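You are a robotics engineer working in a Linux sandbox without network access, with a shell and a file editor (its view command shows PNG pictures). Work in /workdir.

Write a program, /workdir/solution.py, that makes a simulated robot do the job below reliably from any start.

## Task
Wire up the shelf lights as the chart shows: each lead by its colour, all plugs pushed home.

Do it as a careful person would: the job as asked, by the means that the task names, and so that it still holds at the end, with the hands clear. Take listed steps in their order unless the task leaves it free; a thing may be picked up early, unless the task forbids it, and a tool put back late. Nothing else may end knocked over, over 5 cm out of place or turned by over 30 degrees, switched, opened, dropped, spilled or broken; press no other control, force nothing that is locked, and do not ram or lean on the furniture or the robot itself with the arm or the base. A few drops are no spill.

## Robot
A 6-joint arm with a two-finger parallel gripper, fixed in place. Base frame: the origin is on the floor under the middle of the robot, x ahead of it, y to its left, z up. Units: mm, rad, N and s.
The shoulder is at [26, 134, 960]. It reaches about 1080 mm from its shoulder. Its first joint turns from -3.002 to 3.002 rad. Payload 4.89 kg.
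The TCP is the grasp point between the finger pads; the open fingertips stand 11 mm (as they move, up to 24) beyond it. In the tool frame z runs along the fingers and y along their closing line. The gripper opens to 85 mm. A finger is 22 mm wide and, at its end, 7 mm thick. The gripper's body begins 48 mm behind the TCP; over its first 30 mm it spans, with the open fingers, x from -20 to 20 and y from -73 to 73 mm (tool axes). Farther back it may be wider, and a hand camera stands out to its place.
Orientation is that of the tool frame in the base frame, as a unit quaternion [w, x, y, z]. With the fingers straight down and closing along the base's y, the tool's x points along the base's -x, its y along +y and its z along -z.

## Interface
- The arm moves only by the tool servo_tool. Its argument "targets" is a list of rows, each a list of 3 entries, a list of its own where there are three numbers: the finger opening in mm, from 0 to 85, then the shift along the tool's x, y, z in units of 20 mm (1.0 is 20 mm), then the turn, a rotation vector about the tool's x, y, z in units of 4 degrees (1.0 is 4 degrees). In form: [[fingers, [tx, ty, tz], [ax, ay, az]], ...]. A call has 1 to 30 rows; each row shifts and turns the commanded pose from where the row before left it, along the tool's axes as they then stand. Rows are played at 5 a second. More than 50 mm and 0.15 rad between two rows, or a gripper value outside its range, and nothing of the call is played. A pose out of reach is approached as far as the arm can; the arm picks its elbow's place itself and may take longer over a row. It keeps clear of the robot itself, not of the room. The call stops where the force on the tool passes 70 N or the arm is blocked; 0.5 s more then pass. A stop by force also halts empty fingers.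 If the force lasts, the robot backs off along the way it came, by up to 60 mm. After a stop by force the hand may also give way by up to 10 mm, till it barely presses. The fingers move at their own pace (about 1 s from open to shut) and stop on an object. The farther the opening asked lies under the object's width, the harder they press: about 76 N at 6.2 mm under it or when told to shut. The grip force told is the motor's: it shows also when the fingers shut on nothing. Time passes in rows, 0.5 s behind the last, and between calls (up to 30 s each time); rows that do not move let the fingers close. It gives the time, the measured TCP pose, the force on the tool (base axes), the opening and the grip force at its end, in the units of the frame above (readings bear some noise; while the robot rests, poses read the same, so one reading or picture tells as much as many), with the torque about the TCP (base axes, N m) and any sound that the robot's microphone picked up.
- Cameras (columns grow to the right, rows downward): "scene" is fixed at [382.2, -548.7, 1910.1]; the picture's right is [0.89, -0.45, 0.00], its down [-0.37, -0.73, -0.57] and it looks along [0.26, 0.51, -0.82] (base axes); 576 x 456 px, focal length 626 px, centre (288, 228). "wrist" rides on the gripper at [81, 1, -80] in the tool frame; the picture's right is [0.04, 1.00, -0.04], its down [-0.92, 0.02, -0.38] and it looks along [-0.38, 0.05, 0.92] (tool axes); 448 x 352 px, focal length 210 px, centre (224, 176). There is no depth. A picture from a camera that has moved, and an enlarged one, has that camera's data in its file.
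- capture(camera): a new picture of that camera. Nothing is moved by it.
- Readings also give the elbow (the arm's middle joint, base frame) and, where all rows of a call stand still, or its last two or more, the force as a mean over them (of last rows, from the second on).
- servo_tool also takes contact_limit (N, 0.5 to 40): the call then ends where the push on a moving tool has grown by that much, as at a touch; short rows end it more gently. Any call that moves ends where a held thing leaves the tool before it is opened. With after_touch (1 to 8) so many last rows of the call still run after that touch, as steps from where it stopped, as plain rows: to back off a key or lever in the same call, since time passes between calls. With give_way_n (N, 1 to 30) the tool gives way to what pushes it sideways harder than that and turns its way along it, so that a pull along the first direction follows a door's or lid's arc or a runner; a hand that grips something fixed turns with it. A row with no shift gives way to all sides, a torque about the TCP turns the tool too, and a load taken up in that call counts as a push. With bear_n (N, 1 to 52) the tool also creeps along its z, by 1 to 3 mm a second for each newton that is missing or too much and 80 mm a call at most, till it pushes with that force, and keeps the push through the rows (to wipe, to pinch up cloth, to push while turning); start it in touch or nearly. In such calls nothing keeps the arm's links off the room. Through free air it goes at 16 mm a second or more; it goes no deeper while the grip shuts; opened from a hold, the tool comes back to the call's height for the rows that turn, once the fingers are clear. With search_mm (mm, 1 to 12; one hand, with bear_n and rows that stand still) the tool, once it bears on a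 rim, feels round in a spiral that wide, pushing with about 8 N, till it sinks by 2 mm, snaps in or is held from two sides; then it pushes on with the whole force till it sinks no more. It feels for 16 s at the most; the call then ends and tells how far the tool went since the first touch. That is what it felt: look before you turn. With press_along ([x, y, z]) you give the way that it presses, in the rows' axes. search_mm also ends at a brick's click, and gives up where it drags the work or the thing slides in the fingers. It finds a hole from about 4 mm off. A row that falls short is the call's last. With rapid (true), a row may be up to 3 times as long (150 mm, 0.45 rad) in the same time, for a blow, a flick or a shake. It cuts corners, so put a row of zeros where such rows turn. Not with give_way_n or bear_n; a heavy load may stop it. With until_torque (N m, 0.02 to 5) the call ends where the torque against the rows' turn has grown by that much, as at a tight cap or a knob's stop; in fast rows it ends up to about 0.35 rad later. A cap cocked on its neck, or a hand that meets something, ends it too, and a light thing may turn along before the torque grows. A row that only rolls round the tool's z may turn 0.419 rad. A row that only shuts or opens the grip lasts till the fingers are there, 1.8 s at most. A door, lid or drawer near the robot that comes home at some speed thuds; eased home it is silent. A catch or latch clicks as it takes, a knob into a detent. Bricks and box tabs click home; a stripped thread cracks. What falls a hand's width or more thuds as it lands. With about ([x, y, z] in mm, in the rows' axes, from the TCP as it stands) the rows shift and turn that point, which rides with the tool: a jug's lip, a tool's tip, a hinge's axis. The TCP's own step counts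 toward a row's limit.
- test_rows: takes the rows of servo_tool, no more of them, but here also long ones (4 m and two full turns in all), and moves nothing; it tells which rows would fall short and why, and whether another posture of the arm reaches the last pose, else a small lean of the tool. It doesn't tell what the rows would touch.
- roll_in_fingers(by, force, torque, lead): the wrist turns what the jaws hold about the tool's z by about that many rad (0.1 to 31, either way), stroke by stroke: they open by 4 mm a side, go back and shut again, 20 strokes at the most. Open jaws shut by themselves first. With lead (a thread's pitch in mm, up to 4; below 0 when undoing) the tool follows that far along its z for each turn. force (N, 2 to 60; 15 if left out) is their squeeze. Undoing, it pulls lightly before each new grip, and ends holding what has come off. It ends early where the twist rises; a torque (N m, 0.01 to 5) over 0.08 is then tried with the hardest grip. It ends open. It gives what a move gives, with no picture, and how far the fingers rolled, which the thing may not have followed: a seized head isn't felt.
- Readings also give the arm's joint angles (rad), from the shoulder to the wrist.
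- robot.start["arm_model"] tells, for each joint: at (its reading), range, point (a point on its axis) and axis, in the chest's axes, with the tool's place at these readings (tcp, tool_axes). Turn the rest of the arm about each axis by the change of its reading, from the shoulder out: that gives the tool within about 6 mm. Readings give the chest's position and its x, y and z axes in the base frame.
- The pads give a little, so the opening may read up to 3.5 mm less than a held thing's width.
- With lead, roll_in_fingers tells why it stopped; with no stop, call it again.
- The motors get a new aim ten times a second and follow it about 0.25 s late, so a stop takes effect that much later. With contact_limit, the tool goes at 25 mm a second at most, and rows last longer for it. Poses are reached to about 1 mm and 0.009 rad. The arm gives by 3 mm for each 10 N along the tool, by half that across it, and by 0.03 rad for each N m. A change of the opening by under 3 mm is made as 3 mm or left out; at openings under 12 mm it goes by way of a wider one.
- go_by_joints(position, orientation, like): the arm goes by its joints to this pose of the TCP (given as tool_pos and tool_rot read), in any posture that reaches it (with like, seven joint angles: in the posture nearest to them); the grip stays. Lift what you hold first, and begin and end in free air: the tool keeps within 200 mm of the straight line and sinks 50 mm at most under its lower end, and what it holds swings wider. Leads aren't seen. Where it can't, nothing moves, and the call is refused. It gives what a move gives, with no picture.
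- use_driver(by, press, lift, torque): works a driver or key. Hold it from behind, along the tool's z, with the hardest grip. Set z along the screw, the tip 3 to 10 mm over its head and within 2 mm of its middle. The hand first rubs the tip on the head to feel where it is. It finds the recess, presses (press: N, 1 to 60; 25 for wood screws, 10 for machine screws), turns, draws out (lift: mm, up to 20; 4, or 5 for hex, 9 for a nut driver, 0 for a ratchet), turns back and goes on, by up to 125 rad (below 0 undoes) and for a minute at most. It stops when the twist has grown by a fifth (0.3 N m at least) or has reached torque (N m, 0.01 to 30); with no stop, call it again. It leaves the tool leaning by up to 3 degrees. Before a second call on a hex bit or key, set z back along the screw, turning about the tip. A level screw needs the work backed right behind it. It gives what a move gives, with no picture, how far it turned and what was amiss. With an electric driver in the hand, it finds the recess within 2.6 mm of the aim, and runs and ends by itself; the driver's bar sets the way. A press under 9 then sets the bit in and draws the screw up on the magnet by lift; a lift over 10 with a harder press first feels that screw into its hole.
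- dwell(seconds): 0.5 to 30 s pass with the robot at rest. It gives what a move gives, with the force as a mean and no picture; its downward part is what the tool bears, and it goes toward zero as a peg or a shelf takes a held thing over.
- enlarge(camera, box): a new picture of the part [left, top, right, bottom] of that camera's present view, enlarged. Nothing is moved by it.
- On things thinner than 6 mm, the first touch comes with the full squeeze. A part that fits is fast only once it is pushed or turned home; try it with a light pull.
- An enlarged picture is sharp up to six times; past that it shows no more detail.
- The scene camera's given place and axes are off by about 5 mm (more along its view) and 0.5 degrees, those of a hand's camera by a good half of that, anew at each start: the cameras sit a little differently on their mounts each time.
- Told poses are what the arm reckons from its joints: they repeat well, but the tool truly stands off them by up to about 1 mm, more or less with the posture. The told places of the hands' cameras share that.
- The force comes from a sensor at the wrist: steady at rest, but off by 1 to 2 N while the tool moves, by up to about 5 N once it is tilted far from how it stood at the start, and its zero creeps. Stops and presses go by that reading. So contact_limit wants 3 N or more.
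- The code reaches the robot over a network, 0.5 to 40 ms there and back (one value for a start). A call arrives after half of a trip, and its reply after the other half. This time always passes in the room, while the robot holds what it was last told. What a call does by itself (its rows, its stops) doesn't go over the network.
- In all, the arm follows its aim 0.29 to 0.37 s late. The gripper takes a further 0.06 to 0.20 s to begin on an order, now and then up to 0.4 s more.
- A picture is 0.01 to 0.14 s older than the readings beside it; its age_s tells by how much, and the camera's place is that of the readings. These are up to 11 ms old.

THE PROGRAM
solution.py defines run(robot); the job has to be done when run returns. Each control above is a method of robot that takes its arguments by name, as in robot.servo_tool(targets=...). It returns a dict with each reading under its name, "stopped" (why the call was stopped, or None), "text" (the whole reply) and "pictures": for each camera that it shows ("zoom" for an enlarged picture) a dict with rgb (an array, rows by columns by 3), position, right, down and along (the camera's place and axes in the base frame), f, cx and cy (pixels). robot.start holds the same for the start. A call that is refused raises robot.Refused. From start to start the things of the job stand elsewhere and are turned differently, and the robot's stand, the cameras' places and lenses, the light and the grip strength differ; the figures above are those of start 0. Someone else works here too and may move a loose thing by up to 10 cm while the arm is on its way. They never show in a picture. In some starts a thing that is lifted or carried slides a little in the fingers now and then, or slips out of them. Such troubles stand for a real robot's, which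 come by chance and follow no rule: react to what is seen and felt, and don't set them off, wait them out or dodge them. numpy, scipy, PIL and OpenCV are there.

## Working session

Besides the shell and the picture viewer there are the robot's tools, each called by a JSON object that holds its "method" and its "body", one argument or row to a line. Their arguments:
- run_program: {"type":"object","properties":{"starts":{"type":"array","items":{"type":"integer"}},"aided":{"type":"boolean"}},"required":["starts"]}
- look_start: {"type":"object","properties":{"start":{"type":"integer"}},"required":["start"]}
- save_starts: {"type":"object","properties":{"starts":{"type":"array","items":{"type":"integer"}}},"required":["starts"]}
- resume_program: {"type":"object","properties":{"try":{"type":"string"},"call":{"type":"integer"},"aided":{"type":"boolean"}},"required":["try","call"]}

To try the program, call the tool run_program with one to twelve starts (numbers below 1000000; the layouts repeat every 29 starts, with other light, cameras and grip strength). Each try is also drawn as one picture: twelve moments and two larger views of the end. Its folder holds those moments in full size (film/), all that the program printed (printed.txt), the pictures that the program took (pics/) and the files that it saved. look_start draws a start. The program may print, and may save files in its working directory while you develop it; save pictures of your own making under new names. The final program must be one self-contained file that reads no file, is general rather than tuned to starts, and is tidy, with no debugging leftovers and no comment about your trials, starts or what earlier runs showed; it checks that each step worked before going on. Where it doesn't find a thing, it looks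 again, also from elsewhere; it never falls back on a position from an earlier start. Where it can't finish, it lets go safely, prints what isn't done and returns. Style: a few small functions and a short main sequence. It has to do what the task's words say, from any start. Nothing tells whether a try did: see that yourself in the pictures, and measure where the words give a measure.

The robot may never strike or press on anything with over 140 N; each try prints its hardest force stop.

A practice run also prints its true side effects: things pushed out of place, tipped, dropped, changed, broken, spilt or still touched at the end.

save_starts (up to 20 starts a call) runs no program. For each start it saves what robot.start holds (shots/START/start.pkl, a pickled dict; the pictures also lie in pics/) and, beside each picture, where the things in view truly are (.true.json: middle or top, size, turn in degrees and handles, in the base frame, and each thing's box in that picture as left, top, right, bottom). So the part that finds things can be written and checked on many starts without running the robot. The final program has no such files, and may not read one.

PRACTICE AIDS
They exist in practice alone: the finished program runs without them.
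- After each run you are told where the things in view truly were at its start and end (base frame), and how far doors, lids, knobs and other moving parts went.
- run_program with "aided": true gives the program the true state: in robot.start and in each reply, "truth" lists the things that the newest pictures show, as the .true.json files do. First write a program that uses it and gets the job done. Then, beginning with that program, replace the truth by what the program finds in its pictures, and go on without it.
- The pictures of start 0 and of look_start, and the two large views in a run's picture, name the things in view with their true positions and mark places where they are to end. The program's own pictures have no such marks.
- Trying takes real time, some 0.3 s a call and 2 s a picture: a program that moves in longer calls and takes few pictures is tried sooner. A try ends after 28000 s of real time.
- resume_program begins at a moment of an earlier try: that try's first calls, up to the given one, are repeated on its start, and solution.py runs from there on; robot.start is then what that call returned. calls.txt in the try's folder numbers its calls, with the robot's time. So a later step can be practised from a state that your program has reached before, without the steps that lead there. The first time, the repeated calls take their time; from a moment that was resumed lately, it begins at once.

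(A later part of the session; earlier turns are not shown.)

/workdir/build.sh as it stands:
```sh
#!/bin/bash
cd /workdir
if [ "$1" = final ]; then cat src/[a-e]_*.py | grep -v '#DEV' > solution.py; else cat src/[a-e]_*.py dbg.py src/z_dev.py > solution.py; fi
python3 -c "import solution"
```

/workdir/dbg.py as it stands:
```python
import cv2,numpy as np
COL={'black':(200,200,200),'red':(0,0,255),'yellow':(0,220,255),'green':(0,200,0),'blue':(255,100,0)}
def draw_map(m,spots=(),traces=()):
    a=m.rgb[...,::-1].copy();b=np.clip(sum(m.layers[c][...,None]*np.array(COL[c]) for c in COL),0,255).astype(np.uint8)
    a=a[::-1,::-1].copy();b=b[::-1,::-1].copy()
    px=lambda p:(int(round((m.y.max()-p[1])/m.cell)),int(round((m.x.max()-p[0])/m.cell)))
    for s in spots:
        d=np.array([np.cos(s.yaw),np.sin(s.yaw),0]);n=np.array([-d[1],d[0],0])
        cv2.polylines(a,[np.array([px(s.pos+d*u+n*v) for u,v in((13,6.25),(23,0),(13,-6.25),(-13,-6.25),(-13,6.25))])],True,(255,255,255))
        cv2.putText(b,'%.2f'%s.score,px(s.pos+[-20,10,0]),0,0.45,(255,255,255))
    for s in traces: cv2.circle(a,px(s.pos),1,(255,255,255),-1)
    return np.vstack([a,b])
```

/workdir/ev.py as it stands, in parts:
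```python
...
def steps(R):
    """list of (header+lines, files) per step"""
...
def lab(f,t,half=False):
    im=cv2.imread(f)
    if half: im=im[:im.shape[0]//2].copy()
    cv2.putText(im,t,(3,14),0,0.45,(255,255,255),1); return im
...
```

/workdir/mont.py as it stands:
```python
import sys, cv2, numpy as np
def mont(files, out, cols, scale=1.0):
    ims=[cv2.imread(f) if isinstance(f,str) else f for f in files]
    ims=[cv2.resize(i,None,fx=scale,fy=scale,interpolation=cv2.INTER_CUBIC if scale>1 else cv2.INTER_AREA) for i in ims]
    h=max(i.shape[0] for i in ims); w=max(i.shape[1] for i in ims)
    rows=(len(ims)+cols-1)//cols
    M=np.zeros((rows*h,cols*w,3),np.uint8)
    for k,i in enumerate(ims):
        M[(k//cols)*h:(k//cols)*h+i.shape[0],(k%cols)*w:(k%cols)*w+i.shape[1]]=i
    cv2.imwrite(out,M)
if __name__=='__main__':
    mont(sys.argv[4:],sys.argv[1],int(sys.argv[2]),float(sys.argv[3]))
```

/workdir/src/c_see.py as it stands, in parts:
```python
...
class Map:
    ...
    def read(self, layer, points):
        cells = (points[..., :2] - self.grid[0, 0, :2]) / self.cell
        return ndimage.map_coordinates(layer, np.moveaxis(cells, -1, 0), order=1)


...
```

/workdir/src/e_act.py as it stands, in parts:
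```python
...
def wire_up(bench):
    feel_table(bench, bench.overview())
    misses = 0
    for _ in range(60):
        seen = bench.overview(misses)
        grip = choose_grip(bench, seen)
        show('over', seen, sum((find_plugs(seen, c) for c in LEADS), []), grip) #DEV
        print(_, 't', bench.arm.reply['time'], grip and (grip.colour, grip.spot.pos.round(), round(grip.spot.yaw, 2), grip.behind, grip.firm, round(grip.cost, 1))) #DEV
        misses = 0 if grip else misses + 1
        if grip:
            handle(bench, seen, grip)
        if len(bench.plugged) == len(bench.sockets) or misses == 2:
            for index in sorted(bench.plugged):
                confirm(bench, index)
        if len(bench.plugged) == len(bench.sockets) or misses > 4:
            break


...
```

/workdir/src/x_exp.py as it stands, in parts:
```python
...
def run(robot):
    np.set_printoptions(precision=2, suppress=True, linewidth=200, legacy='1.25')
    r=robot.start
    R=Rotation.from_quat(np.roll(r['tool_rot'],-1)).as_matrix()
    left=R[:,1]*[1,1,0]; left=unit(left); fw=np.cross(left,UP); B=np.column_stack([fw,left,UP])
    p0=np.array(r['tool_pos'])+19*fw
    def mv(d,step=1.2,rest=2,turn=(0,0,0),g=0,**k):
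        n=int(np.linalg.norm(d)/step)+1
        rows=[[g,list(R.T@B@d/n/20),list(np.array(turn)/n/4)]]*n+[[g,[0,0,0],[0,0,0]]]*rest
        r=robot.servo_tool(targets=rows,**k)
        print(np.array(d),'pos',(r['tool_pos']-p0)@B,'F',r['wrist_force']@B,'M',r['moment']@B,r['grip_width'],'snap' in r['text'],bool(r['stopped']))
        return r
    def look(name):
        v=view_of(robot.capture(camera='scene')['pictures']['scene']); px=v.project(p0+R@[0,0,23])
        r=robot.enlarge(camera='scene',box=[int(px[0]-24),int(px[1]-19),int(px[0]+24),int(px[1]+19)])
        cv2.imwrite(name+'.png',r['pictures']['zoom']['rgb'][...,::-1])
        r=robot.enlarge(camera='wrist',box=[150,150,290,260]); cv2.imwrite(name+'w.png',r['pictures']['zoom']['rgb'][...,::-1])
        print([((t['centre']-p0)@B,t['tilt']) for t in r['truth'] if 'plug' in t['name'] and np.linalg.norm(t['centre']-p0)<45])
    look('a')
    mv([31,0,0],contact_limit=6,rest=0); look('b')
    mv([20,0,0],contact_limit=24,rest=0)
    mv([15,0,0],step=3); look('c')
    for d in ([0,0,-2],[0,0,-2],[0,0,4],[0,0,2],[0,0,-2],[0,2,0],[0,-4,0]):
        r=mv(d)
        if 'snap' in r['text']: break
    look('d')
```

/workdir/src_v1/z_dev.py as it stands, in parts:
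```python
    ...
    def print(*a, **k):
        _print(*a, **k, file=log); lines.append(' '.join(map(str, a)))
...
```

{"method": "resume_program", "body": {
  "try": "011_start1",
  "call": 320,
  "aided": true
}}

```text
start 1: the program ran to its end; ended at 532 s after 22 calls; force stops 0; side effects: lt red lead b is still touched; picture: runs/013_start1/film.png
truly, at the start (base frame, mm): black lead middle [672.0, -82.0, 737.0]; black plug middle [657.0, 58.0, 740.0], turned 178.0 degrees; black plug middle [692.0, -220.0, 740.0], turned 25.0 degrees; red lead middle [742.0, -8.0, 741.0]; red plug middle [796.0, 114.0, 741.0], turned -135.0 degrees; red plug middle [779.0, -94.0, 741.0], turned -8.0 degrees; yellow lead middle [691.0, 428.0, 737.0]; yellow plug middle [724.0, 594.0, 740.0], turned -31.0 degrees; yellow plug middle [735.0, 258.0, 740.0], turned 17.0 degrees; green lead middle [763.0, 69.0, 737.0]; green plug middle [785.0, 269.0, 740.0], turned 4.0 degrees; green plug middle [741.0, -131.0, 740.0], turned 0.0 degrees; blue lead middle [747.0, 346.0, 737.0]; blue plug middle [777.0, 550.0, 740.0], turned -29.0 degrees; blue plug middle [704.0, 156.0, 740.0], turned -50.0 degrees
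truly, at the end (base frame, mm): black plug middle [680.0, 358.0, 740.0], turned -18.0 degrees; red lead middle [759.0, 360.0, 765.0]; red plug middle [839.0, 401.0, 769.0], turned 78.0 degrees; red plug middle [827.0, 311.0, 771.0], turned -6.0 degrees; yellow lead middle [692.0, 429.0, 737.0]; yellow plug middle [733.0, 258.0, 740.0], turned 23.0 degrees; green lead middle [754.0, 70.0, 737.0]; green plug middle [783.0, 269.0, 740.0], turned -12.0 degrees; green plug middle [740.0, -130.0, 740.0], turned 172.0 degrees; blue lead middle [748.0, 349.0, 737.0]; blue plug middle [696.0, 161.0, 740.0], turned -53.0 degrees; wiring chart middle [1059.0, 118.0, 865.0], turned -88.0 degrees
[(array([ -8.97,   1.21, -17.7 ]), 81)]
[31  0  0] pos [-6.36  0.14  1.4 ] F [ 1.37 -1.78  1.6 ] M [-0.    0.01  0.  ] 12.5 False True
[(array([  3.07,   1.29, -15.7 ]), 83)]
[20  0  0] pos [-5.16  0.15  1.4 ] F [-0.41 -1.04  1.9 ] M [-0.01 -0.01  0.  ] 12.5 False True
[15  0  0] pos [-3.55  0.19  2.  ] F [-42.49  -9.77   8.1 ] M [-0.15  0.58 -0.25] 12.5 False False
[(array([  6.06,   1.57, -15.7 ]), 82)]
[ 0  0 -2] pos [-3.55  0.19  1.9 ] F [-41.75  -8.    10.9 ] M [-0.14  0.47 -0.22] 12.5 False False
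[ 0  0 -2] pos [-2.46  0.29  0.9 ] F [-38.67  -7.62  13.  ] M [-0.08  0.44 -0.17] 12.5 False False
[0 0 4] pos [-2.27  0.41  1.  ] F [-37.83  -8.04   6.1 ] M [-0.11  0.5  -0.19] 12.5 False False
[0 0 2] pos [-2.17  0.42  1.1 ] F [-36.93  -7.96   2.7 ] M [-0.09  0.58 -0.18] 12.5 False False
[ 0  0 -2] pos [-2.17  0.42  1.1 ] F [-37.9   -8.35   5.9 ] M [-0.08  0.57 -0.19] 12.5 False False
[0 2 0] pos [-2.19  0.62  1.1 ] F [-38.77 -13.15   6.3 ] M [-0.19  0.61 -0.28] 12.5 False False
[ 0 -4  0] pos [-2.15  0.22  1.  ] F [-36.53  -3.51   5.6 ] M [-0.04  0.55 -0.11] 12.5 False False
[(array([  7.06,   1.66, -16.7 ]), 84)]
```

```bash
cd /workdir && R=runs/013_start1; python3 mont.py v/a.png 4 0.9 $R/a.png $R/b.png $R/c.png $R/d.png; python3 - <<'E'
from ev import *
import mont
st=steps('runs/011_start1')
fs=[]
for t,g in st:
    if 'push' in t: fs+=[lab(f,f[-15:],True) for f in g if 'close' in f]; print(t.split('\n')[1:3])
mont.mont(fs,'v/b.png',5,1.3)
E
```

```text
['   recheck (array([-164.1,  179.5,    6.2]), array([1.8, 0. , 0. ]), 0.88, True)', '   touch -0.2 off [ 0.4 -0.3 -0.1] width 12.5']
['   recheck (array([-29.8, 249.1,   6.2]), array([ 1.2,  0.5, -0.1]), 0.98, True)', '   touch 1.7 off [-0.6  0.1  1.7] width 12.7']
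['   recheck (array([-45.8, 360.5,   6.2]), array([5.8, 0.5, 0. ]), 0.94, True)', '   touch -0.4 off [-0.3 -0.3 -0.3] width 12.5']
['   recheck (array([-134.5,  285.3,    6.2]), array([3.8, 0. , 0. ]), 0.99, True)', '   touch -0.2 off [-0.2  0.3 -0.1] width 12.5']
['   recheck (array([-135.3,  385.6,    6.2]), array([1.6, 0.5, 0.1]), 0.98, True)', '   touch -0.3 off [ 0.1 -0.4 -0.2] width 13.5']
```

View /workdir/v/a.png

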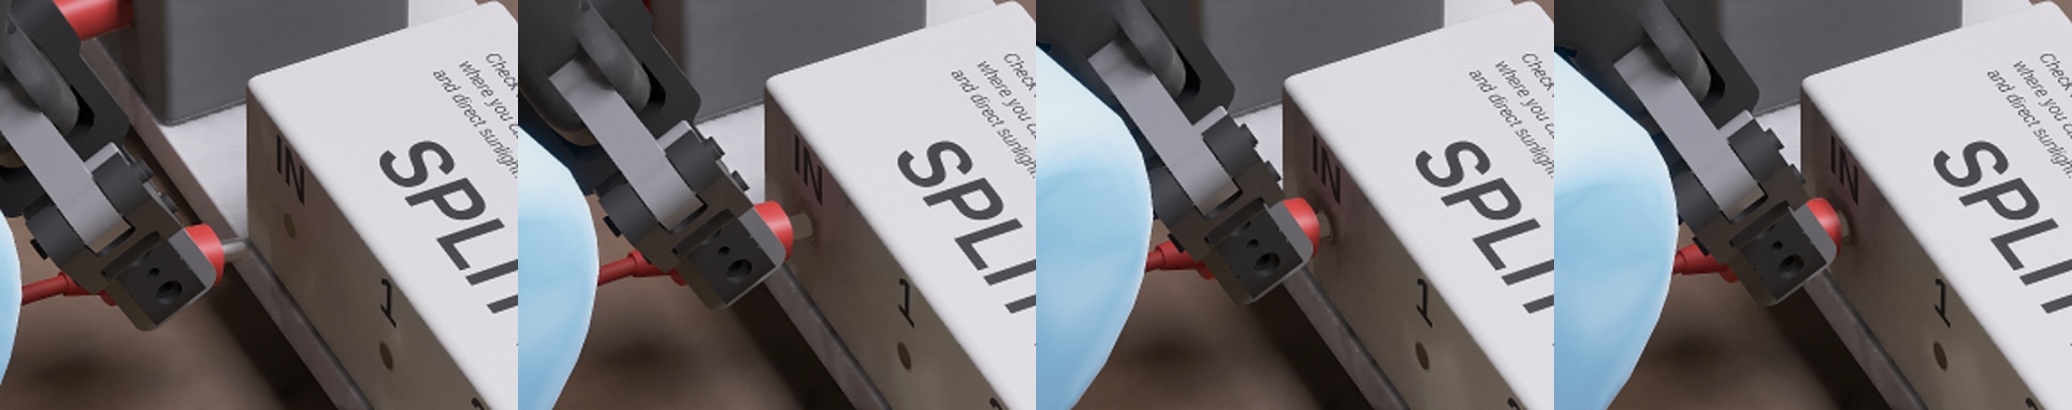

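View /workdir/v/b.png

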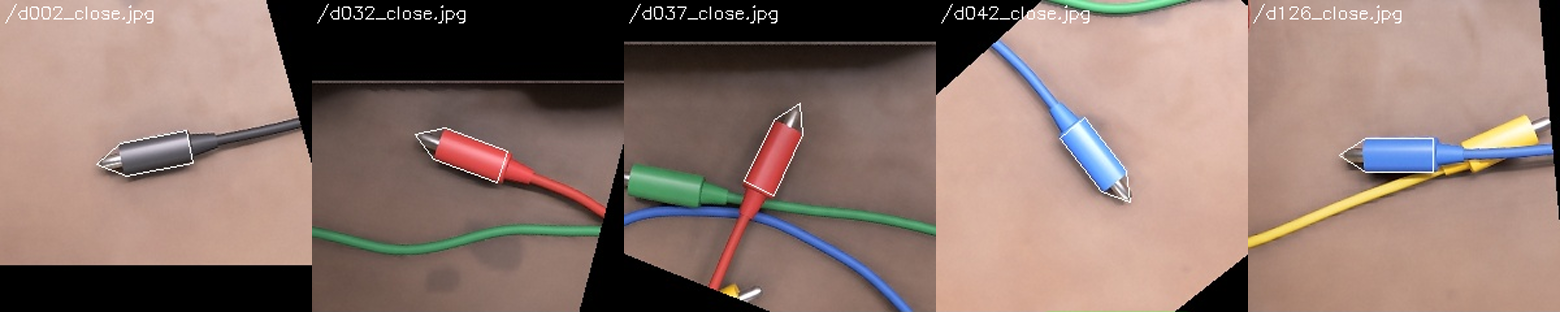

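```bash
cd /workdir && python3 - <<'E'
s=open('src/x_exp.py').read()
i=s.index("    look('a')")
s=s[:i]+'''    def tr():
        r=robot.capture(camera='wrist'); print('     ',[((t['centre']-p0)@B,t['tilt']) for t in r['truth'] if 'plug' in t['name'] and np.linalg.norm(t['centre']-p0)<45],r['gripper_force'])
    tr()
    if r['time']>500:
        mv([31,0,0],contact_limit=24,rest=0); tr()
        mv([13,0,0],step=3); tr()
        pin=np.array([-0.7,0,23.5])+R.T@fw*17
        for t in (3,3,3,3,-3,-3):
            r=mv([0,0,0],turn=(0,-t,0),about=list(pin)); tr()
            if 'snap' in r['text']: return
        for t in (3,-3,3):
            r=mv([2,0,0],step=3,turn=(0,-t,0),about=list(pin)); tr()
            if 'snap' in r['text']: return
    else:
        mv([9,0,0])
        for i in range(12): mv([2,0,0]); tr()
'''
open('src/x_exp.py','w').write(s)
E
cat src/a_base.py src/x_exp.py > solution.py
```

```text
(no output)
```

{"method": "resume_program", "body": {
  "try": "011_start1",
  "call": 320,
  "aided": true
}}

```text
start 1: the program crashed; ended at 512 s after 1 calls; force stops 0; side effects: lt red lead b is still touched; picture: runs/014_start1/film.png
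truly, at the start (base frame, mm): black lead middle [672.0, -82.0, 737.0]; black plug middle [657.0, 58.0, 740.0], turned 178.0 degrees; black plug middle [692.0, -220.0, 740.0], turned 25.0 degrees; red lead middle [742.0, -8.0, 741.0]; red plug middle [796.0, 114.0, 741.0], turned -135.0 degrees; red plug middle [779.0, -94.0, 741.0], turned -8.0 degrees; yellow lead middle [691.0, 428.0, 737.0]; yellow plug middle [724.0, 594.0, 740.0], turned -31.0 degrees; yellow plug middle [735.0, 258.0, 740.0], turned 17.0 degrees; green lead middle [763.0, 69.0, 737.0]; green plug middle [785.0, 269.0, 740.0], turned 4.0 degrees; green plug middle [741.0, -131.0, 740.0], turned 0.0 degrees; blue lead middle [747.0, 346.0, 737.0]; blue plug middle [777.0, 550.0, 740.0], turned -29.0 degrees; blue plug middle [704.0, 156.0, 740.0], turned -50.0 degrees
truly, at the end (base frame, mm): black plug middle [680.0, 358.0, 740.0], turned -18.0 degrees; red lead middle [752.0, 363.0, 767.0]; red plug middle [839.0, 401.0, 769.0], turned 82.0 degrees; red plug middle [811.0, 312.0, 770.0], turned -21.0 degrees; yellow lead middle [692.0, 429.0, 737.0]; yellow plug middle [733.0, 258.0, 740.0], turned 23.0 degrees; green lead middle [754.0, 70.0, 737.0]; green plug middle [783.0, 269.0, 740.0], turned -12.0 degrees; green plug middle [740.0, -130.0, 740.0], turned 172.0 degrees; blue lead middle [748.0, 349.0, 737.0]; blue plug middle [696.0, 161.0, 740.0], turned -53.0 degrees; wiring chart middle [1059.0, 118.0, 865.0], turned -88.0 degrees
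Traceback (most recent call last):
  File "solution.py", line 145, in run
    tr()
    ~~^^
  File "solution.py", line 144, in tr
    r=robot.capture(camera='wrist'); print('     ',[((t['centre']-p0)@B,t['tilt']) for t in r['truth'] if 'plug' in t['name'] and np.linalg.norm(t['centre']-p0)<45],r['gripper_force'])
                                                                                                                                                                     ~^^^^^^^^^^^^^^^^^
KeyError: 'gripper_force'
```

{"method": "resume_program", "body": {
  "try": "011_start10",
  "call": 284,
  "aided": true
}}

```text
start 10: the program crashed; ended at 468 s after 1 calls; force stops 0; side effects: lt blue lead b is still touched; picture: runs/015_start10/film.png
truly, at the start (base frame, mm): black lead middle [524.0, 32.0, 747.0]; black plug middle [513.0, 172.0, 750.0], turned 9.0 degrees; black plug middle [533.0, -109.0, 750.0], turned 9.0 degrees; red lead middle [563.0, 17.0, 747.0]; red plug middle [593.0, 142.0, 750.0], turned -34.0 degrees; red plug middle [631.0, -76.0, 750.0], turned -120.0 degrees; yellow lead middle [501.0, 501.0, 748.0]; yellow plug middle [494.0, 664.0, 751.0], turned -157.0 degrees; yellow plug middle [551.0, 338.0, 750.0], turned 1.0 degrees; green lead middle [534.0, 258.0, 747.0]; green plug middle [512.0, 456.0, 751.0], turned 45.0 degrees; green plug middle [489.0, 82.0, 750.0], turned -87.0 degrees; blue lead middle [482.0, 505.0, 747.0]; blue plug middle [463.0, 725.0, 750.0], turned 10.0 degrees; blue plug middle [506.0, 286.0, 750.0], turned 137.0 degrees; wiring chart middle [923.0, 345.0, 871.0], turned -62.0 degrees
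truly, at the end (base frame, mm): black lead middle [523.0, 575.0, 758.0]; black plug middle [591.0, 669.0, 779.0], turned -43.0 degrees; black plug middle [526.0, 439.0, 750.0], turned -169.0 degrees; red lead middle [541.0, 473.0, 768.0]; red plug middle [607.0, 537.0, 779.0], turned 72.0 degrees; red plug middle [618.0, 447.0, 779.0], turned -85.0 degrees; yellow lead middle [484.0, 548.0, 747.0]; yellow plug middle [487.0, 712.0, 750.0], turned -24.0 degrees; yellow plug middle [578.0, 404.0, 750.0], turned -143.0 degrees; green lead middle [550.0, 261.0, 747.0]; green plug middle [511.0, 456.0, 750.0], turned 38.0 degrees; green plug middle [532.0, 75.0, 750.0], turned -35.0 degrees; blue lead middle [526.0, 144.0, 756.0]; blue plug middle [477.0, 355.0, 750.0], turned 9.0 degrees; blue plug middle [653.0, 2.0, 780.0], turned 86.0 degrees; wiring chart middle [923.0, 345.0, 871.0], turned -62.0 degrees
Traceback (most recent call last):
  File "solution.py", line 145, in run
    tr()
    ~~^^
  File "solution.py", line 144, in tr
    r=robot.capture(camera='wrist'); print('     ',[((t['centre']-p0)@B,t['tilt']) for t in r['truth'] if 'plug' in t['name'] and np.linalg.norm(t['centre']-p0)<45],r['gripper_force'])
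                                                                                                                                                                     ~^^^^^^^^^^^^^^^^^
KeyError: 'gripper_force'
```

```bash
cd /workdir && sed -i "s/<45\],r\['gripper_force'\])/<45])/; s/r\['grip_width'\],'snap'/r['grip_width'],r['gripper_force'],'snap'/" src/x_exp.py; cat src/a_base.py src/x_exp.py > solution.py
```

```text
(no output)
```

{"method": "resume_program", "body": {
  "try": "011_start1",
  "call": 320,
  "aided": true
}}

```text
start 1: the program ran to its end; ended at 528 s after 19 calls; force stops 0; side effects: lt red lead b is still touched; picture: runs/016_start1/film.png
truly, at the start (base frame, mm): black lead middle [672.0, -82.0, 737.0]; black plug middle [657.0, 58.0, 740.0], turned 178.0 degrees; black plug middle [692.0, -220.0, 740.0], turned 25.0 degrees; red lead middle [742.0, -8.0, 741.0]; red plug middle [796.0, 114.0, 741.0], turned -135.0 degrees; red plug middle [779.0, -94.0, 741.0], turned -8.0 degrees; yellow lead middle [691.0, 428.0, 737.0]; yellow plug middle [724.0, 594.0, 740.0], turned -31.0 degrees; yellow plug middle [735.0, 258.0, 740.0], turned 17.0 degrees; green lead middle [763.0, 69.0, 737.0]; green plug middle [785.0, 269.0, 740.0], turned 4.0 degrees; green plug middle [741.0, -131.0, 740.0], turned 0.0 degrees; blue lead middle [747.0, 346.0, 737.0]; blue plug middle [777.0, 550.0, 740.0], turned -29.0 degrees; blue plug middle [704.0, 156.0, 740.0], turned -50.0 degrees
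truly, at the end (base frame, mm): red lead middle [761.0, 359.0, 759.0]; red plug middle [839.0, 401.0, 769.0], turned 77.0 degrees; red plug middle [831.0, 310.0, 769.0], turned -141.0 degrees; yellow plug middle [733.0, 258.0, 740.0], turned 23.0 degrees; green lead middle [754.0, 70.0, 737.0]; green plug middle [783.0, 269.0, 740.0], turned -12.0 degrees; green plug middle [740.0, -130.0, 740.0], turned 172.0 degrees; blue lead middle [748.0, 349.0, 737.0]; blue plug middle [696.0, 161.0, 740.0], turned -53.0 degrees; wiring chart middle [1059.0, 118.0, 865.0], turned -88.0 degrees
      [(array([ -8.77,   1.23, -17.7 ]), 81)]
[31  0  0] pos [-5.23 -0.16  1.7 ] F [-1.8  -0.06  1.7 ] M [-0.04  0.02  0.  ] 12.5 71.3 False True
      [(array([  4.27,   1.4 , -15.7 ]), 83)]
[13  0  0] pos [-3.55  0.09  1.9 ] F [-38.5  -7.3   7.5] M [-0.14  0.59 -0.2 ] 12.5 72.0 False False
      [(array([  5.26,   1.49, -15.7 ]), 82)]
[0 0 0] pos [-3.85  0.17  0.5 ] F [-33.7   -7.07   6.2 ] M [-0.09  0.5  -0.18] 12.5 71.5 False False
      [(array([  6.26,   1.58, -16.7 ]), 85)]
[0 0 0] pos [-4.64 -0.01 -1.3 ] F [-34.08  -6.2    7.1 ] M [-0.12  0.5  -0.17] 12.5 71.7 False False
      [(array([  6.26,   1.58, -17.7 ]), 88)]
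[0 0 0] pos [-5.46  0.22 -3.3 ] F [-33.6   -5.95   5.1 ] M [-0.04  0.49 -0.13] 12.5 71.6 False False
      [(array([  7.26,   1.67, -18.7 ]), 91)]
[0 0 0] pos [-5.95  0.08 -4.9 ] F [-33.82  -5.77   3.9 ] M [-0.07  0.56 -0.16] 12.5 72.1 False False
      [(array([  7.26,   1.67, -19.7 ]), 94)]
[0 0 0] pos [-5.08  0.36 -3.4 ] F [-32.69  -6.07   5.2 ] M [-0.08  0.45 -0.16] 12.5 71.5 False False
      [(array([  7.26,   1.67, -18.7 ]), 91)]
[0 0 0] pos [-4.17  0.34 -1.5 ] F [-32.58  -6.16   5.4 ] M [-0.1   0.47 -0.18] 12.5 72.6 False False
      [(array([  7.26,   1.67, -17.7 ]), 88)]
[2 0 0] pos [-1.33 -0.01 -3.2 ] F [-26.98  -5.86   3.1 ] M [-0.09  0.42 -0.17] 12.5 72.1 True False
      [(array([ 11.33,   1.04, -18.7 ]), 91)]
```

{"method": "resume_program", "body": {
  "try": "011_start10",
  "call": 284,
  "aided": true
}}

```text
start 10: the program ran to its end; ended at 489 s after 26 calls; force stops 0; side effects: lt blue lead b is still touched; picture: runs/017_start10/film.png
truly, at the start (base frame, mm): black lead middle [524.0, 32.0, 747.0]; black plug middle [513.0, 172.0, 750.0], turned 9.0 degrees; black plug middle [533.0, -109.0, 750.0], turned 9.0 degrees; red lead middle [563.0, 17.0, 747.0]; red plug middle [593.0, 142.0, 750.0], turned -34.0 degrees; red plug middle [631.0, -76.0, 750.0], turned -120.0 degrees; yellow lead middle [501.0, 501.0, 748.0]; yellow plug middle [494.0, 664.0, 751.0], turned -157.0 degrees; yellow plug middle [551.0, 338.0, 750.0], turned 1.0 degrees; green lead middle [534.0, 258.0, 747.0]; green plug middle [512.0, 456.0, 751.0], turned 45.0 degrees; green plug middle [489.0, 82.0, 750.0], turned -87.0 degrees; blue lead middle [482.0, 505.0, 747.0]; blue plug middle [463.0, 725.0, 750.0], turned 10.0 degrees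; blue plug middle [506.0, 286.0, 750.0], turned 137.0 degrees; wiring chart middle [923.0, 345.0, 871.0], turned -62.0 degrees
truly, at the end (base frame, mm): black lead middle [523.0, 575.0, 758.0]; black plug middle [591.0, 669.0, 779.0], turned -43.0 degrees; black plug middle [526.0, 439.0, 750.0], turned -169.0 degrees; red lead middle [541.0, 473.0, 768.0]; red plug middle [607.0, 537.0, 779.0], turned 72.0 degrees; red plug middle [618.0, 447.0, 779.0], turned -85.0 degrees; yellow lead middle [484.0, 548.0, 747.0]; yellow plug middle [487.0, 712.0, 750.0], turned -24.0 degrees; yellow plug middle [578.0, 404.0, 750.0], turned -143.0 degrees; green lead middle [550.0, 261.0, 747.0]; green plug middle [511.0, 456.0, 750.0], turned 38.0 degrees; green plug middle [532.0, 75.0, 750.0], turned -35.0 degrees; blue lead middle [537.0, 142.0, 756.0]; blue plug middle [478.0, 350.0, 750.0], turned 11.0 degrees; blue plug middle [672.0, 3.0, 779.0], turned 95.0 degrees; wiring chart middle [923.0, 345.0, 871.0], turned -62.0 degrees
      [(array([-19.07,   0.21, -17.8 ]), 90)]
[9 0 0] pos [-10.45  -0.14   0.2 ] F [1.14 1.07 0.  ] M [-0.12  0.15  0.02] 12.5 26.1 False False
[2 0 0] pos [-8.18 -0.52  0.1 ] F [-0.25 -0.37  0.9 ] M [-0.06  0.14 -0.01] 12.5 26.0 False False
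      [(array([ -8.16,  -1.13, -18.8 ]), 90)]
[2 0 0] pos [-6.56 -0.42 -0.2 ] F [-1.87 -0.48  0.9 ] M [-0.08  0.23 -0.04] 12.5 25.9 False False
      [(array([ -7.04,  -0.26, -18.8 ]), 90)]
[2 0 0] pos [-5.45 -0.45  0.2 ] F [-5.08 -0.38  1.5 ] M [-0.15  0.17 -0.04] 12.5 26.0 False False
      [(array([ -5.06,  -0.5 , -18.8 ]), 89)]
[2 0 0] pos [-4.86 -0.53  0.  ] F [-6.59 -0.3   2.1 ] M [-0.18  0.16 -0.06] 12.5 26.0 False False
      [(array([ -5.06,  -0.5 , -18.8 ]), 89)]
[2 0 0] pos [-2.95 -0.56  0.1 ] F [-7.54 -0.69  2.9 ] M [-0.19  0.16 -0.04] 12.5 25.6 False False
      [(array([ -3.07,  -0.75, -18.8 ]), 89)]
[2 0 0] pos [-1.42 -0.44  0.  ] F [-7.18 -1.03  2.7 ] M [-0.1   0.22 -0.04] 12.5 25.7 True False
      [(array([ -1.09,  -0.99, -18.8 ]), 89)]
[2 0 0] pos [-0.22 -0.49 -0.1 ] F [-11.59  -1.7    3.7 ] M [-0.02  0.22 -0.02] 12.5 26.6 False False
      [(array([ -0.09,  -1.11, -18.8 ]), 89)]
[2 0 0] pos [ 0.69 -0.5  -0.2 ] F [-15.6   -2.32   3.9 ] M [ 0.03  0.39 -0.02] 12.5 26.1 False False
      [(array([ -0.09,  -1.11, -18.8 ]), 90)]
[2 0 0] pos [ 2.5  -0.52 -0.6 ] F [-15.81  -2.39   3.3 ] M [-0.04  0.47  0.  ] 12.5 26.0 False False
      [(array([ -0.09,  -1.11, -18.8 ]), 90)]
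[2 0 0] pos [ 3.   -0.48 -0.6 ] F [-18.76  -1.83   2.6 ] M [-0.15  0.44  0.01] 12.5 25.6 False False
      [(array([ -0.09,  -1.11, -18.8 ]), 90)]
[2 0 0] pos [ 3.   -0.48 -0.6 ] F [-27.53  -1.05   4.5 ] M [-0.1   0.35  0.  ] 12.5 26.1 False False
      [(array([ -0.09,  -1.11, -18.8 ]), 90)]
[2 0 0] pos [ 3.   -0.48 -0.6 ] F [-32.25  -1.69   5.  ] M [-0.06  0.29  0.02] 12.5 25.8 False False
      [(array([ -0.09,  -1.11, -18.8 ]), 90)]
```

```bash
cd /workdir && python3 - <<'E'
import pickle
for s in (1,10):
    d=pickle.load(open('shots/%d/start.pkl'%s,'rb')); print([k for k in d]); print(d['text'][:600], d['gripper_force'], list(d['arm_model']))
E
cat > solution.py <<'E'
def run(robot):
    z=[0,0,0]
    out=[]
    for g in (20,0,40,0):
        r=robot.servo_tool(targets=[[g,z,z]]*4); out.append(r['gripper_force'])
    print(out)
E
```

```text
['stopped', 'text', 'time', 'tool_pos', 'tool_rot', 'wrist_force', 'moment', 'grip_width', 'gripper_force', 'joint angles', 'elbow', 'chest position', 'chest axes', 'pictures', 'arm_model']
time: 0.0
tool_pos: [447.6, 327.4, 1018.9]
tool_rot: [-0.002, 0.001, 1.0, 0.0]
wrist_force: [0.0, 0.0, 0.0]
moment: [0.0, 0.0, 0.0]
grip_width: 85.3
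gripper_force: 0.1
joint angles: [0.433, 0.042, 0.0, 1.848, 1.888, 1.569, 0.436]
elbow: [73.0, 13.9, 1385.0]
chest position: [0.1, -0.0, 960.0]
chest axes: [[1.0, 0.0004, 0.0], [-0.0004, 1.0, 0.0], [0.0, 0.0, 1.0]] 0.1 ['at', 'range', 'point', 'axis', 'slides', 'tcp', 'tool_axes']
['stopped', 'text', 'time', 'tool_pos', 'tool_rot', 'wrist_force', 'moment', 'grip_width', 'gripper_force', 'joint angles', 'elbow', 'chest position', 'chest axes', 'pictures', 'arm_model']
time: 0.0
tool_pos: [604.8, 154.4, 1026.3]
tool_rot: [0.001, 0.0, 1.0, 0.0]
wrist_force: [0.0, 0.0, 0.0]
moment: [0.0, 0.0, 0.0]
grip_width: 85.1
gripper_force: 0.1
joint angles: [0.037, 0.175, 0.0, 1.681, 1.857, 1.571, 0.037]
elbow: [133.0, 10.0, 1379.0]
chest position: [0.1, -0.1, 960.0]
chest axes: [[1.0, 0.0, 0.0], [0.0, 1.0, 0.0], [0.0, 0.0, 1.0]] 0.1 ['at', 'range', 'point', 'axis', 'slides', 'tcp', 'tool_axes']
```

{"method": "run_program", "body": {
  "starts": [10,30,32,59,61,88,90,117],
  "aided": true
}}

```text
start 10: the program ran to its end; ended at 8 s after 4 calls; force stops 0; side effects: none; picture: runs/018_start10/film.png
truly, at the start (base frame, mm): black lead middle [524.0, 32.0, 747.0]; black plug middle [513.0, 172.0, 750.0], turned 9.0 degrees; black plug middle [533.0, -109.0, 750.0], turned 9.0 degrees; red lead middle [563.0, 17.0, 747.0]; red plug middle [593.0, 142.0, 750.0], turned -34.0 degrees; red plug middle [631.0, -76.0, 750.0], turned -120.0 degrees; yellow lead middle [501.0, 501.0, 748.0]; yellow plug middle [494.0, 664.0, 751.0], turned -157.0 degrees; yellow plug middle [551.0, 338.0, 750.0], turned 1.0 degrees; green lead middle [534.0, 258.0, 747.0]; green plug middle [512.0, 456.0, 751.0], turned 45.0 degrees; green plug middle [489.0, 82.0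, 750.0], turned -87.0 degrees; blue lead middle [482.0, 505.0, 747.0]; blue plug middle [463.0, 725.0, 750.0], turned 10.0 degrees; blue plug middle [506.0, 286.0, 750.0], turned 137.0 degrees; wiring chart middle [923.0, 345.0, 871.0], turned -62.0 degrees
truly, at the end (base frame, mm): black lead middle [524.0, 32.0, 747.0]; black plug middle [513.0, 172.0, 750.0], turned 9.0 degrees; black plug middle [533.0, -109.0, 750.0], turned 9.0 degrees; red lead middle [563.0, 17.0, 747.0]; red plug middle [593.0, 142.0, 750.0], turned -34.0 degrees; red plug middle [631.0, -76.0, 750.0], turned -120.0 degrees; yellow lead middle [501.0, 501.0, 748.0]; yellow plug middle [494.0, 664.0, 751.0], turned -157.0 degrees; yellow plug middle [551.0, 338.0, 750.0], turned 1.0 degrees; green lead middle [534.0, 258.0, 747.0]; green plug middle [512.0, 456.0, 751.0], turned 45.0 degrees; green plug middle [489.0, 82.0, 750.0], turned -87.0 degrees; blue lead middle [482.0, 505.0, 747.0]; blue plug middle [463.0, 725.0, 750.0], turned 10.0 degrees; blue plug middle [506.0, 286.0, 750.0], turned 137.0 degrees; wiring chart middle [923.0, 345.0, 871.0], turned -62.0 degrees
[0.0, 20.9, 0.0, 20.6]

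start 30: the program ran to its end; ended at 8 s after 4 calls; force stops 0; side effects: none; picture: runs/018_start30/film.png
truly, at the start (base frame, mm): black lead middle [655.0, -69.0, 737.0]; black plug middle [655.0, 72.0, 740.0], turned 0.0 degrees; black plug middle [692.0, -199.0, 740.0], turned -145.0 degrees; red lead middle [737.0, -14.0, 740.0]; red plug middle [790.0, 108.0, 741.0], turned -138.0 degrees; red plug middle [779.0, -92.0, 741.0], turned 7.0 degrees; yellow lead middle [689.0, 429.0, 737.0]; yellow plug middle [724.0, 589.0, 740.0], turned -39.0 degrees; yellow plug middle [734.0, 260.0, 740.0], turned 15.0 degrees; green lead middle [763.0, 69.0, 737.0]; green plug middle [785.0, 269.0, 740.0], turned 141.0 degrees; green plug middle [740.0, -131.0, 740.0], turned 158.0 degrees; blue lead middle [746.0, 345.0, 737.0]; blue plug middle [777.0, 547.0, 740.0], turned -29.0 degrees; blue plug middle [704.0, 159.0, 740.0], turned -54.0 degrees
truly, at the end (base frame, mm): black lead middle [655.0, -69.0, 737.0]; black plug middle [655.0, 72.0, 740.0], turned 0.0 degrees; black plug middle [692.0, -199.0, 740.0], turned -145.0 degrees; red lead middle [737.0, -14.0, 740.0]; red plug middle [790.0, 108.0, 741.0], turned -138.0 degrees; red plug middle [779.0, -92.0, 741.0], turned 7.0 degrees; yellow lead middle [689.0, 429.0, 737.0]; yellow plug middle [724.0, 589.0, 740.0], turned -39.0 degrees; yellow plug middle [734.0, 260.0, 740.0], turned 15.0 degrees; green lead middle [763.0, 69.0, 737.0]; green plug middle [785.0, 269.0, 740.0], turned 141.0 degrees; green plug middle [740.0, -131.0, 740.0], turned 158.0 degrees; blue lead middle [746.0, 345.0, 737.0]; blue plug middle [777.0, 547.0, 740.0], turned -29.0 degrees; blue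 plug middle [704.0, 159.0, 740.0], turned -54.0 degrees
[0.2, 17.7, 0.1, 17.7]

start 32: the program ran to its end; ended at 8 s after 4 calls; force stops 0; side effects: none; picture: runs/018_start32/film.png
truly, at the start (base frame, mm): black lead middle [517.0, 52.0, 745.0]; black plug middle [493.0, 188.0, 748.0], turned -179.0 degrees; black plug middle [560.0, -74.0, 748.0], turned 0.0 degrees; red lead middle [604.0, 42.0, 745.0]; red plug middle [649.0, 167.0, 748.0], turned -33.0 degrees; red plug middle [650.0, -70.0, 748.0], turned -130.0 degrees; yellow lead middle [524.0, 500.0, 745.0]; yellow plug middle [531.0, 678.0, 748.0], turned 159.0 degrees; yellow plug middle [571.0, 330.0, 748.0], turned -163.0 degrees; green lead middle [599.0, 264.0, 745.0]; green plug middle [583.0, 449.0, 749.0], turned -131.0 degrees; green plug middle [538.0, 95.0, 748.0], turned -36.0 degrees; blue lead middle [457.0, 436.0, 744.0]; blue plug middle [480.0, 639.0, 748.0], turned -2.0 degrees; blue plug middle [538.0, 255.0, 748.0], turned -150.0 degrees
truly, at the end (base frame, mm): black lead middle [517.0, 52.0, 745.0]; black plug middle [493.0, 188.0, 748.0], turned -179.0 degrees; black plug middle [560.0, -74.0, 748.0], turned 0.0 degrees; red lead middle [604.0, 42.0, 745.0]; red plug middle [649.0, 167.0, 748.0], turned -33.0 degrees; red plug middle [650.0, -70.0, 748.0], turned -130.0 degrees; yellow lead middle [524.0, 500.0, 745.0]; yellow plug middle [531.0, 678.0, 748.0], turned 159.0 degrees; yellow plug middle [571.0, 330.0, 748.0], turned -163.0 degrees; green lead middle [599.0, 264.0, 745.0]; green plug middle [583.0, 449.0, 749.0], turned -131.0 degrees; green plug middle [538.0, 95.0, 748.0], turned -36.0 degrees; blue lead middle [457.0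, 436.0, 744.0]; blue plug middle [480.0, 639.0, 748.0], turned -2.0 degrees; blue plug middle [538.0, 255.0, 748.0], turned -150.0 degrees
[0.0, 53.1, 0.1, 52.9]

start 59: the program ran to its end; ended at 8 s after 4 calls; force stops 0; side effects: none; picture: runs/018_start59/film.png
truly, at the start (base frame, mm): black lead middle [672.0, -82.0, 737.0]; black plug middle [657.0, 58.0, 740.0], turned 166.0 degrees; black plug middle [692.0, -220.0, 740.0], turned 24.0 degrees; red lead middle [742.0, -8.0, 741.0]; red plug middle [797.0, 115.0, 741.0], turned -139.0 degrees; red plug middle [779.0, -96.0, 741.0], turned -2.0 degrees; yellow lead middle [692.0, 428.0, 737.0]; yellow plug middle [724.0, 594.0, 740.0], turned -31.0 degrees; yellow plug middle [735.0, 258.0, 740.0], turned 17.0 degrees; green lead middle [763.0, 69.0, 737.0]; green plug middle [785.0, 269.0, 740.0], turned 2.0 degrees; green plug middle [741.0, -131.0, 740.0], turned 0.0 degrees; blue lead middle [746.0, 346.0, 737.0]; blue plug middle [776.0, 554.0, 740.0], turned -26.0 degrees; blue plug middle [705.0, 147.0, 740.0], turned -41.0 degrees
truly, at the end (base frame, mm): black lead middle [672.0, -82.0, 737.0]; black plug middle [657.0, 58.0, 740.0], turned 166.0 degrees; black plug middle [692.0, -220.0, 740.0], turned 24.0 degrees; red lead middle [742.0, -8.0, 741.0]; red plug middle [797.0, 115.0, 741.0], turned -139.0 degrees; red plug middle [779.0, -96.0, 741.0], turned -2.0 degrees; yellow lead middle [692.0, 428.0, 737.0]; yellow plug middle [724.0, 594.0, 740.0], turned -31.0 degrees; yellow plug middle [735.0, 258.0, 740.0], turned 17.0 degrees; green lead middle [763.0, 69.0, 737.0]; green plug middle [785.0, 269.0, 740.0], turned 2.0 degrees; green plug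 middle [741.0, -131.0, 740.0], turned 0.0 degrees; blue lead middle [746.0, 346.0, 737.0]; blue plug middle [776.0, 554.0, 740.0], turned -26.0 degrees; blue plug middle [705.0, 147.0, 740.0], turned -41.0 degrees
[0.0, 38.0, 0.0, 42.3]

start 61: the program ran to its end; ended at 8 s after 4 calls; force stops 0; side effects: none; picture: runs/018_start61/film.png
truly, at the start (base frame, mm): black lead middle [519.0, 53.0, 745.0]; black plug middle [491.0, 189.0, 748.0], turned -175.0 degrees; black plug middle [560.0, -73.0, 748.0], turned -2.0 degrees; red lead middle [607.0, 43.0, 745.0]; red plug middle [643.0, 174.0, 748.0], turned 144.0 degrees; red plug middle [645.0, -81.0, 748.0], turned 44.0 degrees; yellow lead middle [526.0, 503.0, 745.0]; yellow plug middle [532.0, 681.0, 748.0], turned 157.0 degrees; yellow plug middle [571.0, 331.0, 748.0], turned -170.0 degrees; green lead middle [599.0, 265.0, 745.0]; green plug middle [582.0, 453.0, 749.0], turned -138.0 degrees; green plug middle [538.0, 94.0, 748.0], turned -36.0 degrees; blue lead middle [461.0, 451.0, 745.0]; blue plug middle [486.0, 658.0, 748.0], turned -12.0 degrees; blue plug middle [533.0, 257.0, 748.0], turned 26.0 degrees
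truly, at the end (base frame, mm): black lead middle [519.0, 53.0, 745.0]; black plug middle [491.0, 189.0, 748.0], turned -175.0 degrees; black plug middle [560.0, -73.0, 748.0], turned -2.0 degrees; red lead middle [607.0, 43.0, 745.0]; red plug middle [643.0, 174.0, 748.0], turned 144.0 degrees; red plug middle [645.0, -81.0, 748.0], turned 44.0 degrees; yellow lead middle [526.0, 503.0, 745.0]; yellow plug middle [532.0, 681.0, 748.0], turned 157.0 degrees; yellow plug middle [571.0, 331.0, 748.0], turned -170.0 degrees; green lead middle [599.0, 265.0, 745.0]; green plug middle [582.0, 453.0, 749.0], turned -138.0 degrees; green plug middle [538.0, 94.0, 748.0], turned -36.0 degrees; blue lead middle [461.0, 451.0, 745.0]; blue plug middle [486.0, 658.0, 748.0], turned -12.0 degrees; blue plug middle [533.0, 257.0, 748.0], turned 26.0 degrees
[0.2, 32.4, 0.0, 34.4]

start 88: the program ran to its end; ended at 8 s after 4 calls; force stops 0; side effects: none; picture: runs/018_start88/film.png
truly, at the start (base frame, mm): black lead middle [672.0, -82.0, 737.0]; black plug middle [657.0, 58.0, 740.0], turned 151.0 degrees; black plug middle [692.0, -220.0, 740.0], turned 23.0 degrees; red lead middle [743.0, -7.0, 741.0]; red plug middle [799.0, 115.0, 741.0], turned -139.0 degrees; red plug middle [779.0, -97.0, 741.0], turned -4.0 degrees; yellow lead middle [692.0, 428.0, 737.0]; yellow plug middle [723.0, 596.0, 740.0], turned -27.0 degrees; yellow plug middle [735.0, 257.0, 740.0], turned 19.0 degrees; green lead middle [763.0, 69.0, 737.0]; green plug middle [785.0, 269.0, 740.0], turned 1.0 degrees; green plug middle [741.0, -131.0, 740.0], turned 0.0 degrees; blue lead middle [746.0, 345.0, 737.0]; blue plug middle [776.0, 556.0, 740.0], turned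 -23.0 degrees; blue plug middle [706.0, 140.0, 740.0], turned -35.0 degrees
truly, at the end (base frame, mm): black lead middle [672.0, -82.0, 737.0]; black plug middle [657.0, 58.0, 740.0], turned 151.0 degrees; black plug middle [692.0, -220.0, 740.0], turned 23.0 degrees; red lead middle [743.0, -7.0, 741.0]; red plug middle [799.0, 115.0, 741.0], turned -139.0 degrees; red plug middle [779.0, -97.0, 741.0], turned -4.0 degrees; yellow lead middle [692.0, 428.0, 737.0]; yellow plug middle [723.0, 596.0, 740.0], turned -27.0 degrees; yellow plug middle [735.0, 257.0, 740.0], turned 19.0 degrees; green lead middle [763.0, 69.0, 737.0]; green plug middle [785.0, 269.0, 740.0], turned 1.0 degrees; green plug middle [741.0, -131.0, 740.0], turned 0.0 degrees; blue lead middle [746.0, 345.0, 737.0]; blue plug middle [776.0, 556.0, 740.0], turned -23.0 degrees; blue plug middle [706.0, 140.0, 740.0], turned -35.0 degrees
[0.0, 21.8, 0.1, 22.7]

start 90: the program ran to its end; ended at 8 s after 4 calls; force stops 0; side effects: none; picture: runs/018_start90/film.png
truly, at the start (base frame, mm): black lead middle [518.0, 51.0, 745.0]; black plug middle [493.0, 187.0, 748.0], turned -178.0 degrees; black plug middle [560.0, -75.0, 748.0], turned 0.0 degrees; red lead middle [605.0, 41.0, 745.0]; red plug middle [649.0, 167.0, 748.0], turned -33.0 degrees; red plug middle [649.0, -74.0, 748.0], turned -136.0 degrees; yellow lead middle [525.0, 501.0, 745.0]; yellow plug middle [531.0, 679.0, 748.0], turned 159.0 degrees; yellow plug middle [571.0, 331.0, 748.0], turned -165.0 degrees; green lead middle [599.0, 264.0, 745.0]; green plug middle [583.0, 448.0, 749.0], turned -131.0 degrees; green plug middle [539.0, 95.0, 748.0], turned -36.0 degrees; blue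 lead middle [454.0, 438.0, 744.0]; blue plug middle [480.0, 639.0, 748.0], turned -1.0 degrees; blue plug middle [538.0, 261.0, 748.0], turned -146.0 degrees
truly, at the end (base frame, mm): black lead middle [518.0, 51.0, 745.0]; black plug middle [493.0, 187.0, 748.0], turned -178.0 degrees; black plug middle [560.0, -75.0, 748.0], turned 0.0 degrees; red lead middle [605.0, 41.0, 745.0]; red plug middle [649.0, 167.0, 748.0], turned -33.0 degrees; red plug middle [649.0, -74.0, 748.0], turned -136.0 degrees; yellow lead middle [525.0, 501.0, 745.0]; yellow plug middle [531.0, 679.0, 748.0], turned 159.0 degrees; yellow plug middle [571.0, 331.0, 748.0], turned -165.0 degrees; green lead middle [599.0, 264.0, 745.0]; green plug middle [583.0, 448.0, 749.0], turned -131.0 degrees; green plug middle [539.0, 95.0, 748.0], turned -36.0 degrees; blue lead middle [454.0, 438.0, 744.0]; blue plug middle [480.0, 639.0, 748.0], turned -1.0 degrees; blue plug middle [538.0, 261.0, 748.0], turned -146.0 degrees
[0.0, 52.5, 0.1, 52.8]

start 117: the program ran to its end; ended at 9 s after 4 calls; force stops 0; side effects: none; picture: runs/018_start117/film.png
truly, at the start (base frame, mm): black lead middle [672.0, -81.0, 737.0]; black plug middle [658.0, 59.0, 740.0], turned 66.0 degrees; black plug middle [692.0, -220.0, 740.0], turned 22.0 degrees; red lead middle [744.0, -7.0, 741.0]; red plug middle [800.0, 115.0, 741.0], turned -140.0 degrees; red plug middle [779.0, -97.0, 741.0], turned -4.0 degrees; yellow lead middle [693.0, 429.0, 737.0]; yellow plug middle [722.0, 597.0, 740.0], turned -24.0 degrees; yellow plug middle [735.0, 258.0, 740.0], turned 18.0 degrees; green lead middle [763.0, 69.0, 737.0]; green plug middle [785.0, 269.0, 740.0], turned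 2.0 degrees; green plug middle [741.0, -131.0, 740.0], turned 0.0 degrees; blue lead middle [746.0, 347.0, 737.0]; blue plug middle [775.0, 559.0, 740.0], turned -21.0 degrees; blue plug middle [705.0, 142.0, 740.0], turned -35.0 degrees
truly, at the end (base frame, mm): black lead middle [672.0, -81.0, 737.0]; black plug middle [658.0, 59.0, 740.0], turned 66.0 degrees; black plug middle [692.0, -220.0, 740.0], turned 22.0 degrees; red lead middle [744.0, -7.0, 741.0]; red plug middle [800.0, 115.0, 741.0], turned -140.0 degrees; red plug middle [779.0, -97.0, 741.0], turned -4.0 degrees; yellow lead middle [693.0, 429.0, 737.0]; yellow plug middle [722.0, 597.0, 740.0], turned -24.0 degrees; yellow plug middle [735.0, 258.0, 740.0], turned 18.0 degrees; green lead middle [763.0, 69.0, 737.0]; green plug middle [785.0, 269.0, 740.0], turned 2.0 degrees; green plug middle [741.0, -131.0, 740.0], turned 0.0 degrees; blue lead middle [746.0, 347.0, 737.0]; blue plug middle [775.0, 559.0, 740.0], turned -21.0 degrees; blue plug middle [705.0, 142.0, 740.0], turned -35.0 degrees
[0.1, 30.7, 0.2, 30.1]
```

```bash
cd /workdir && ./build.sh && sed -i 's/for _ in range(60)/for _ in range(1)/' solution.py
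```

```text
(no output)
```

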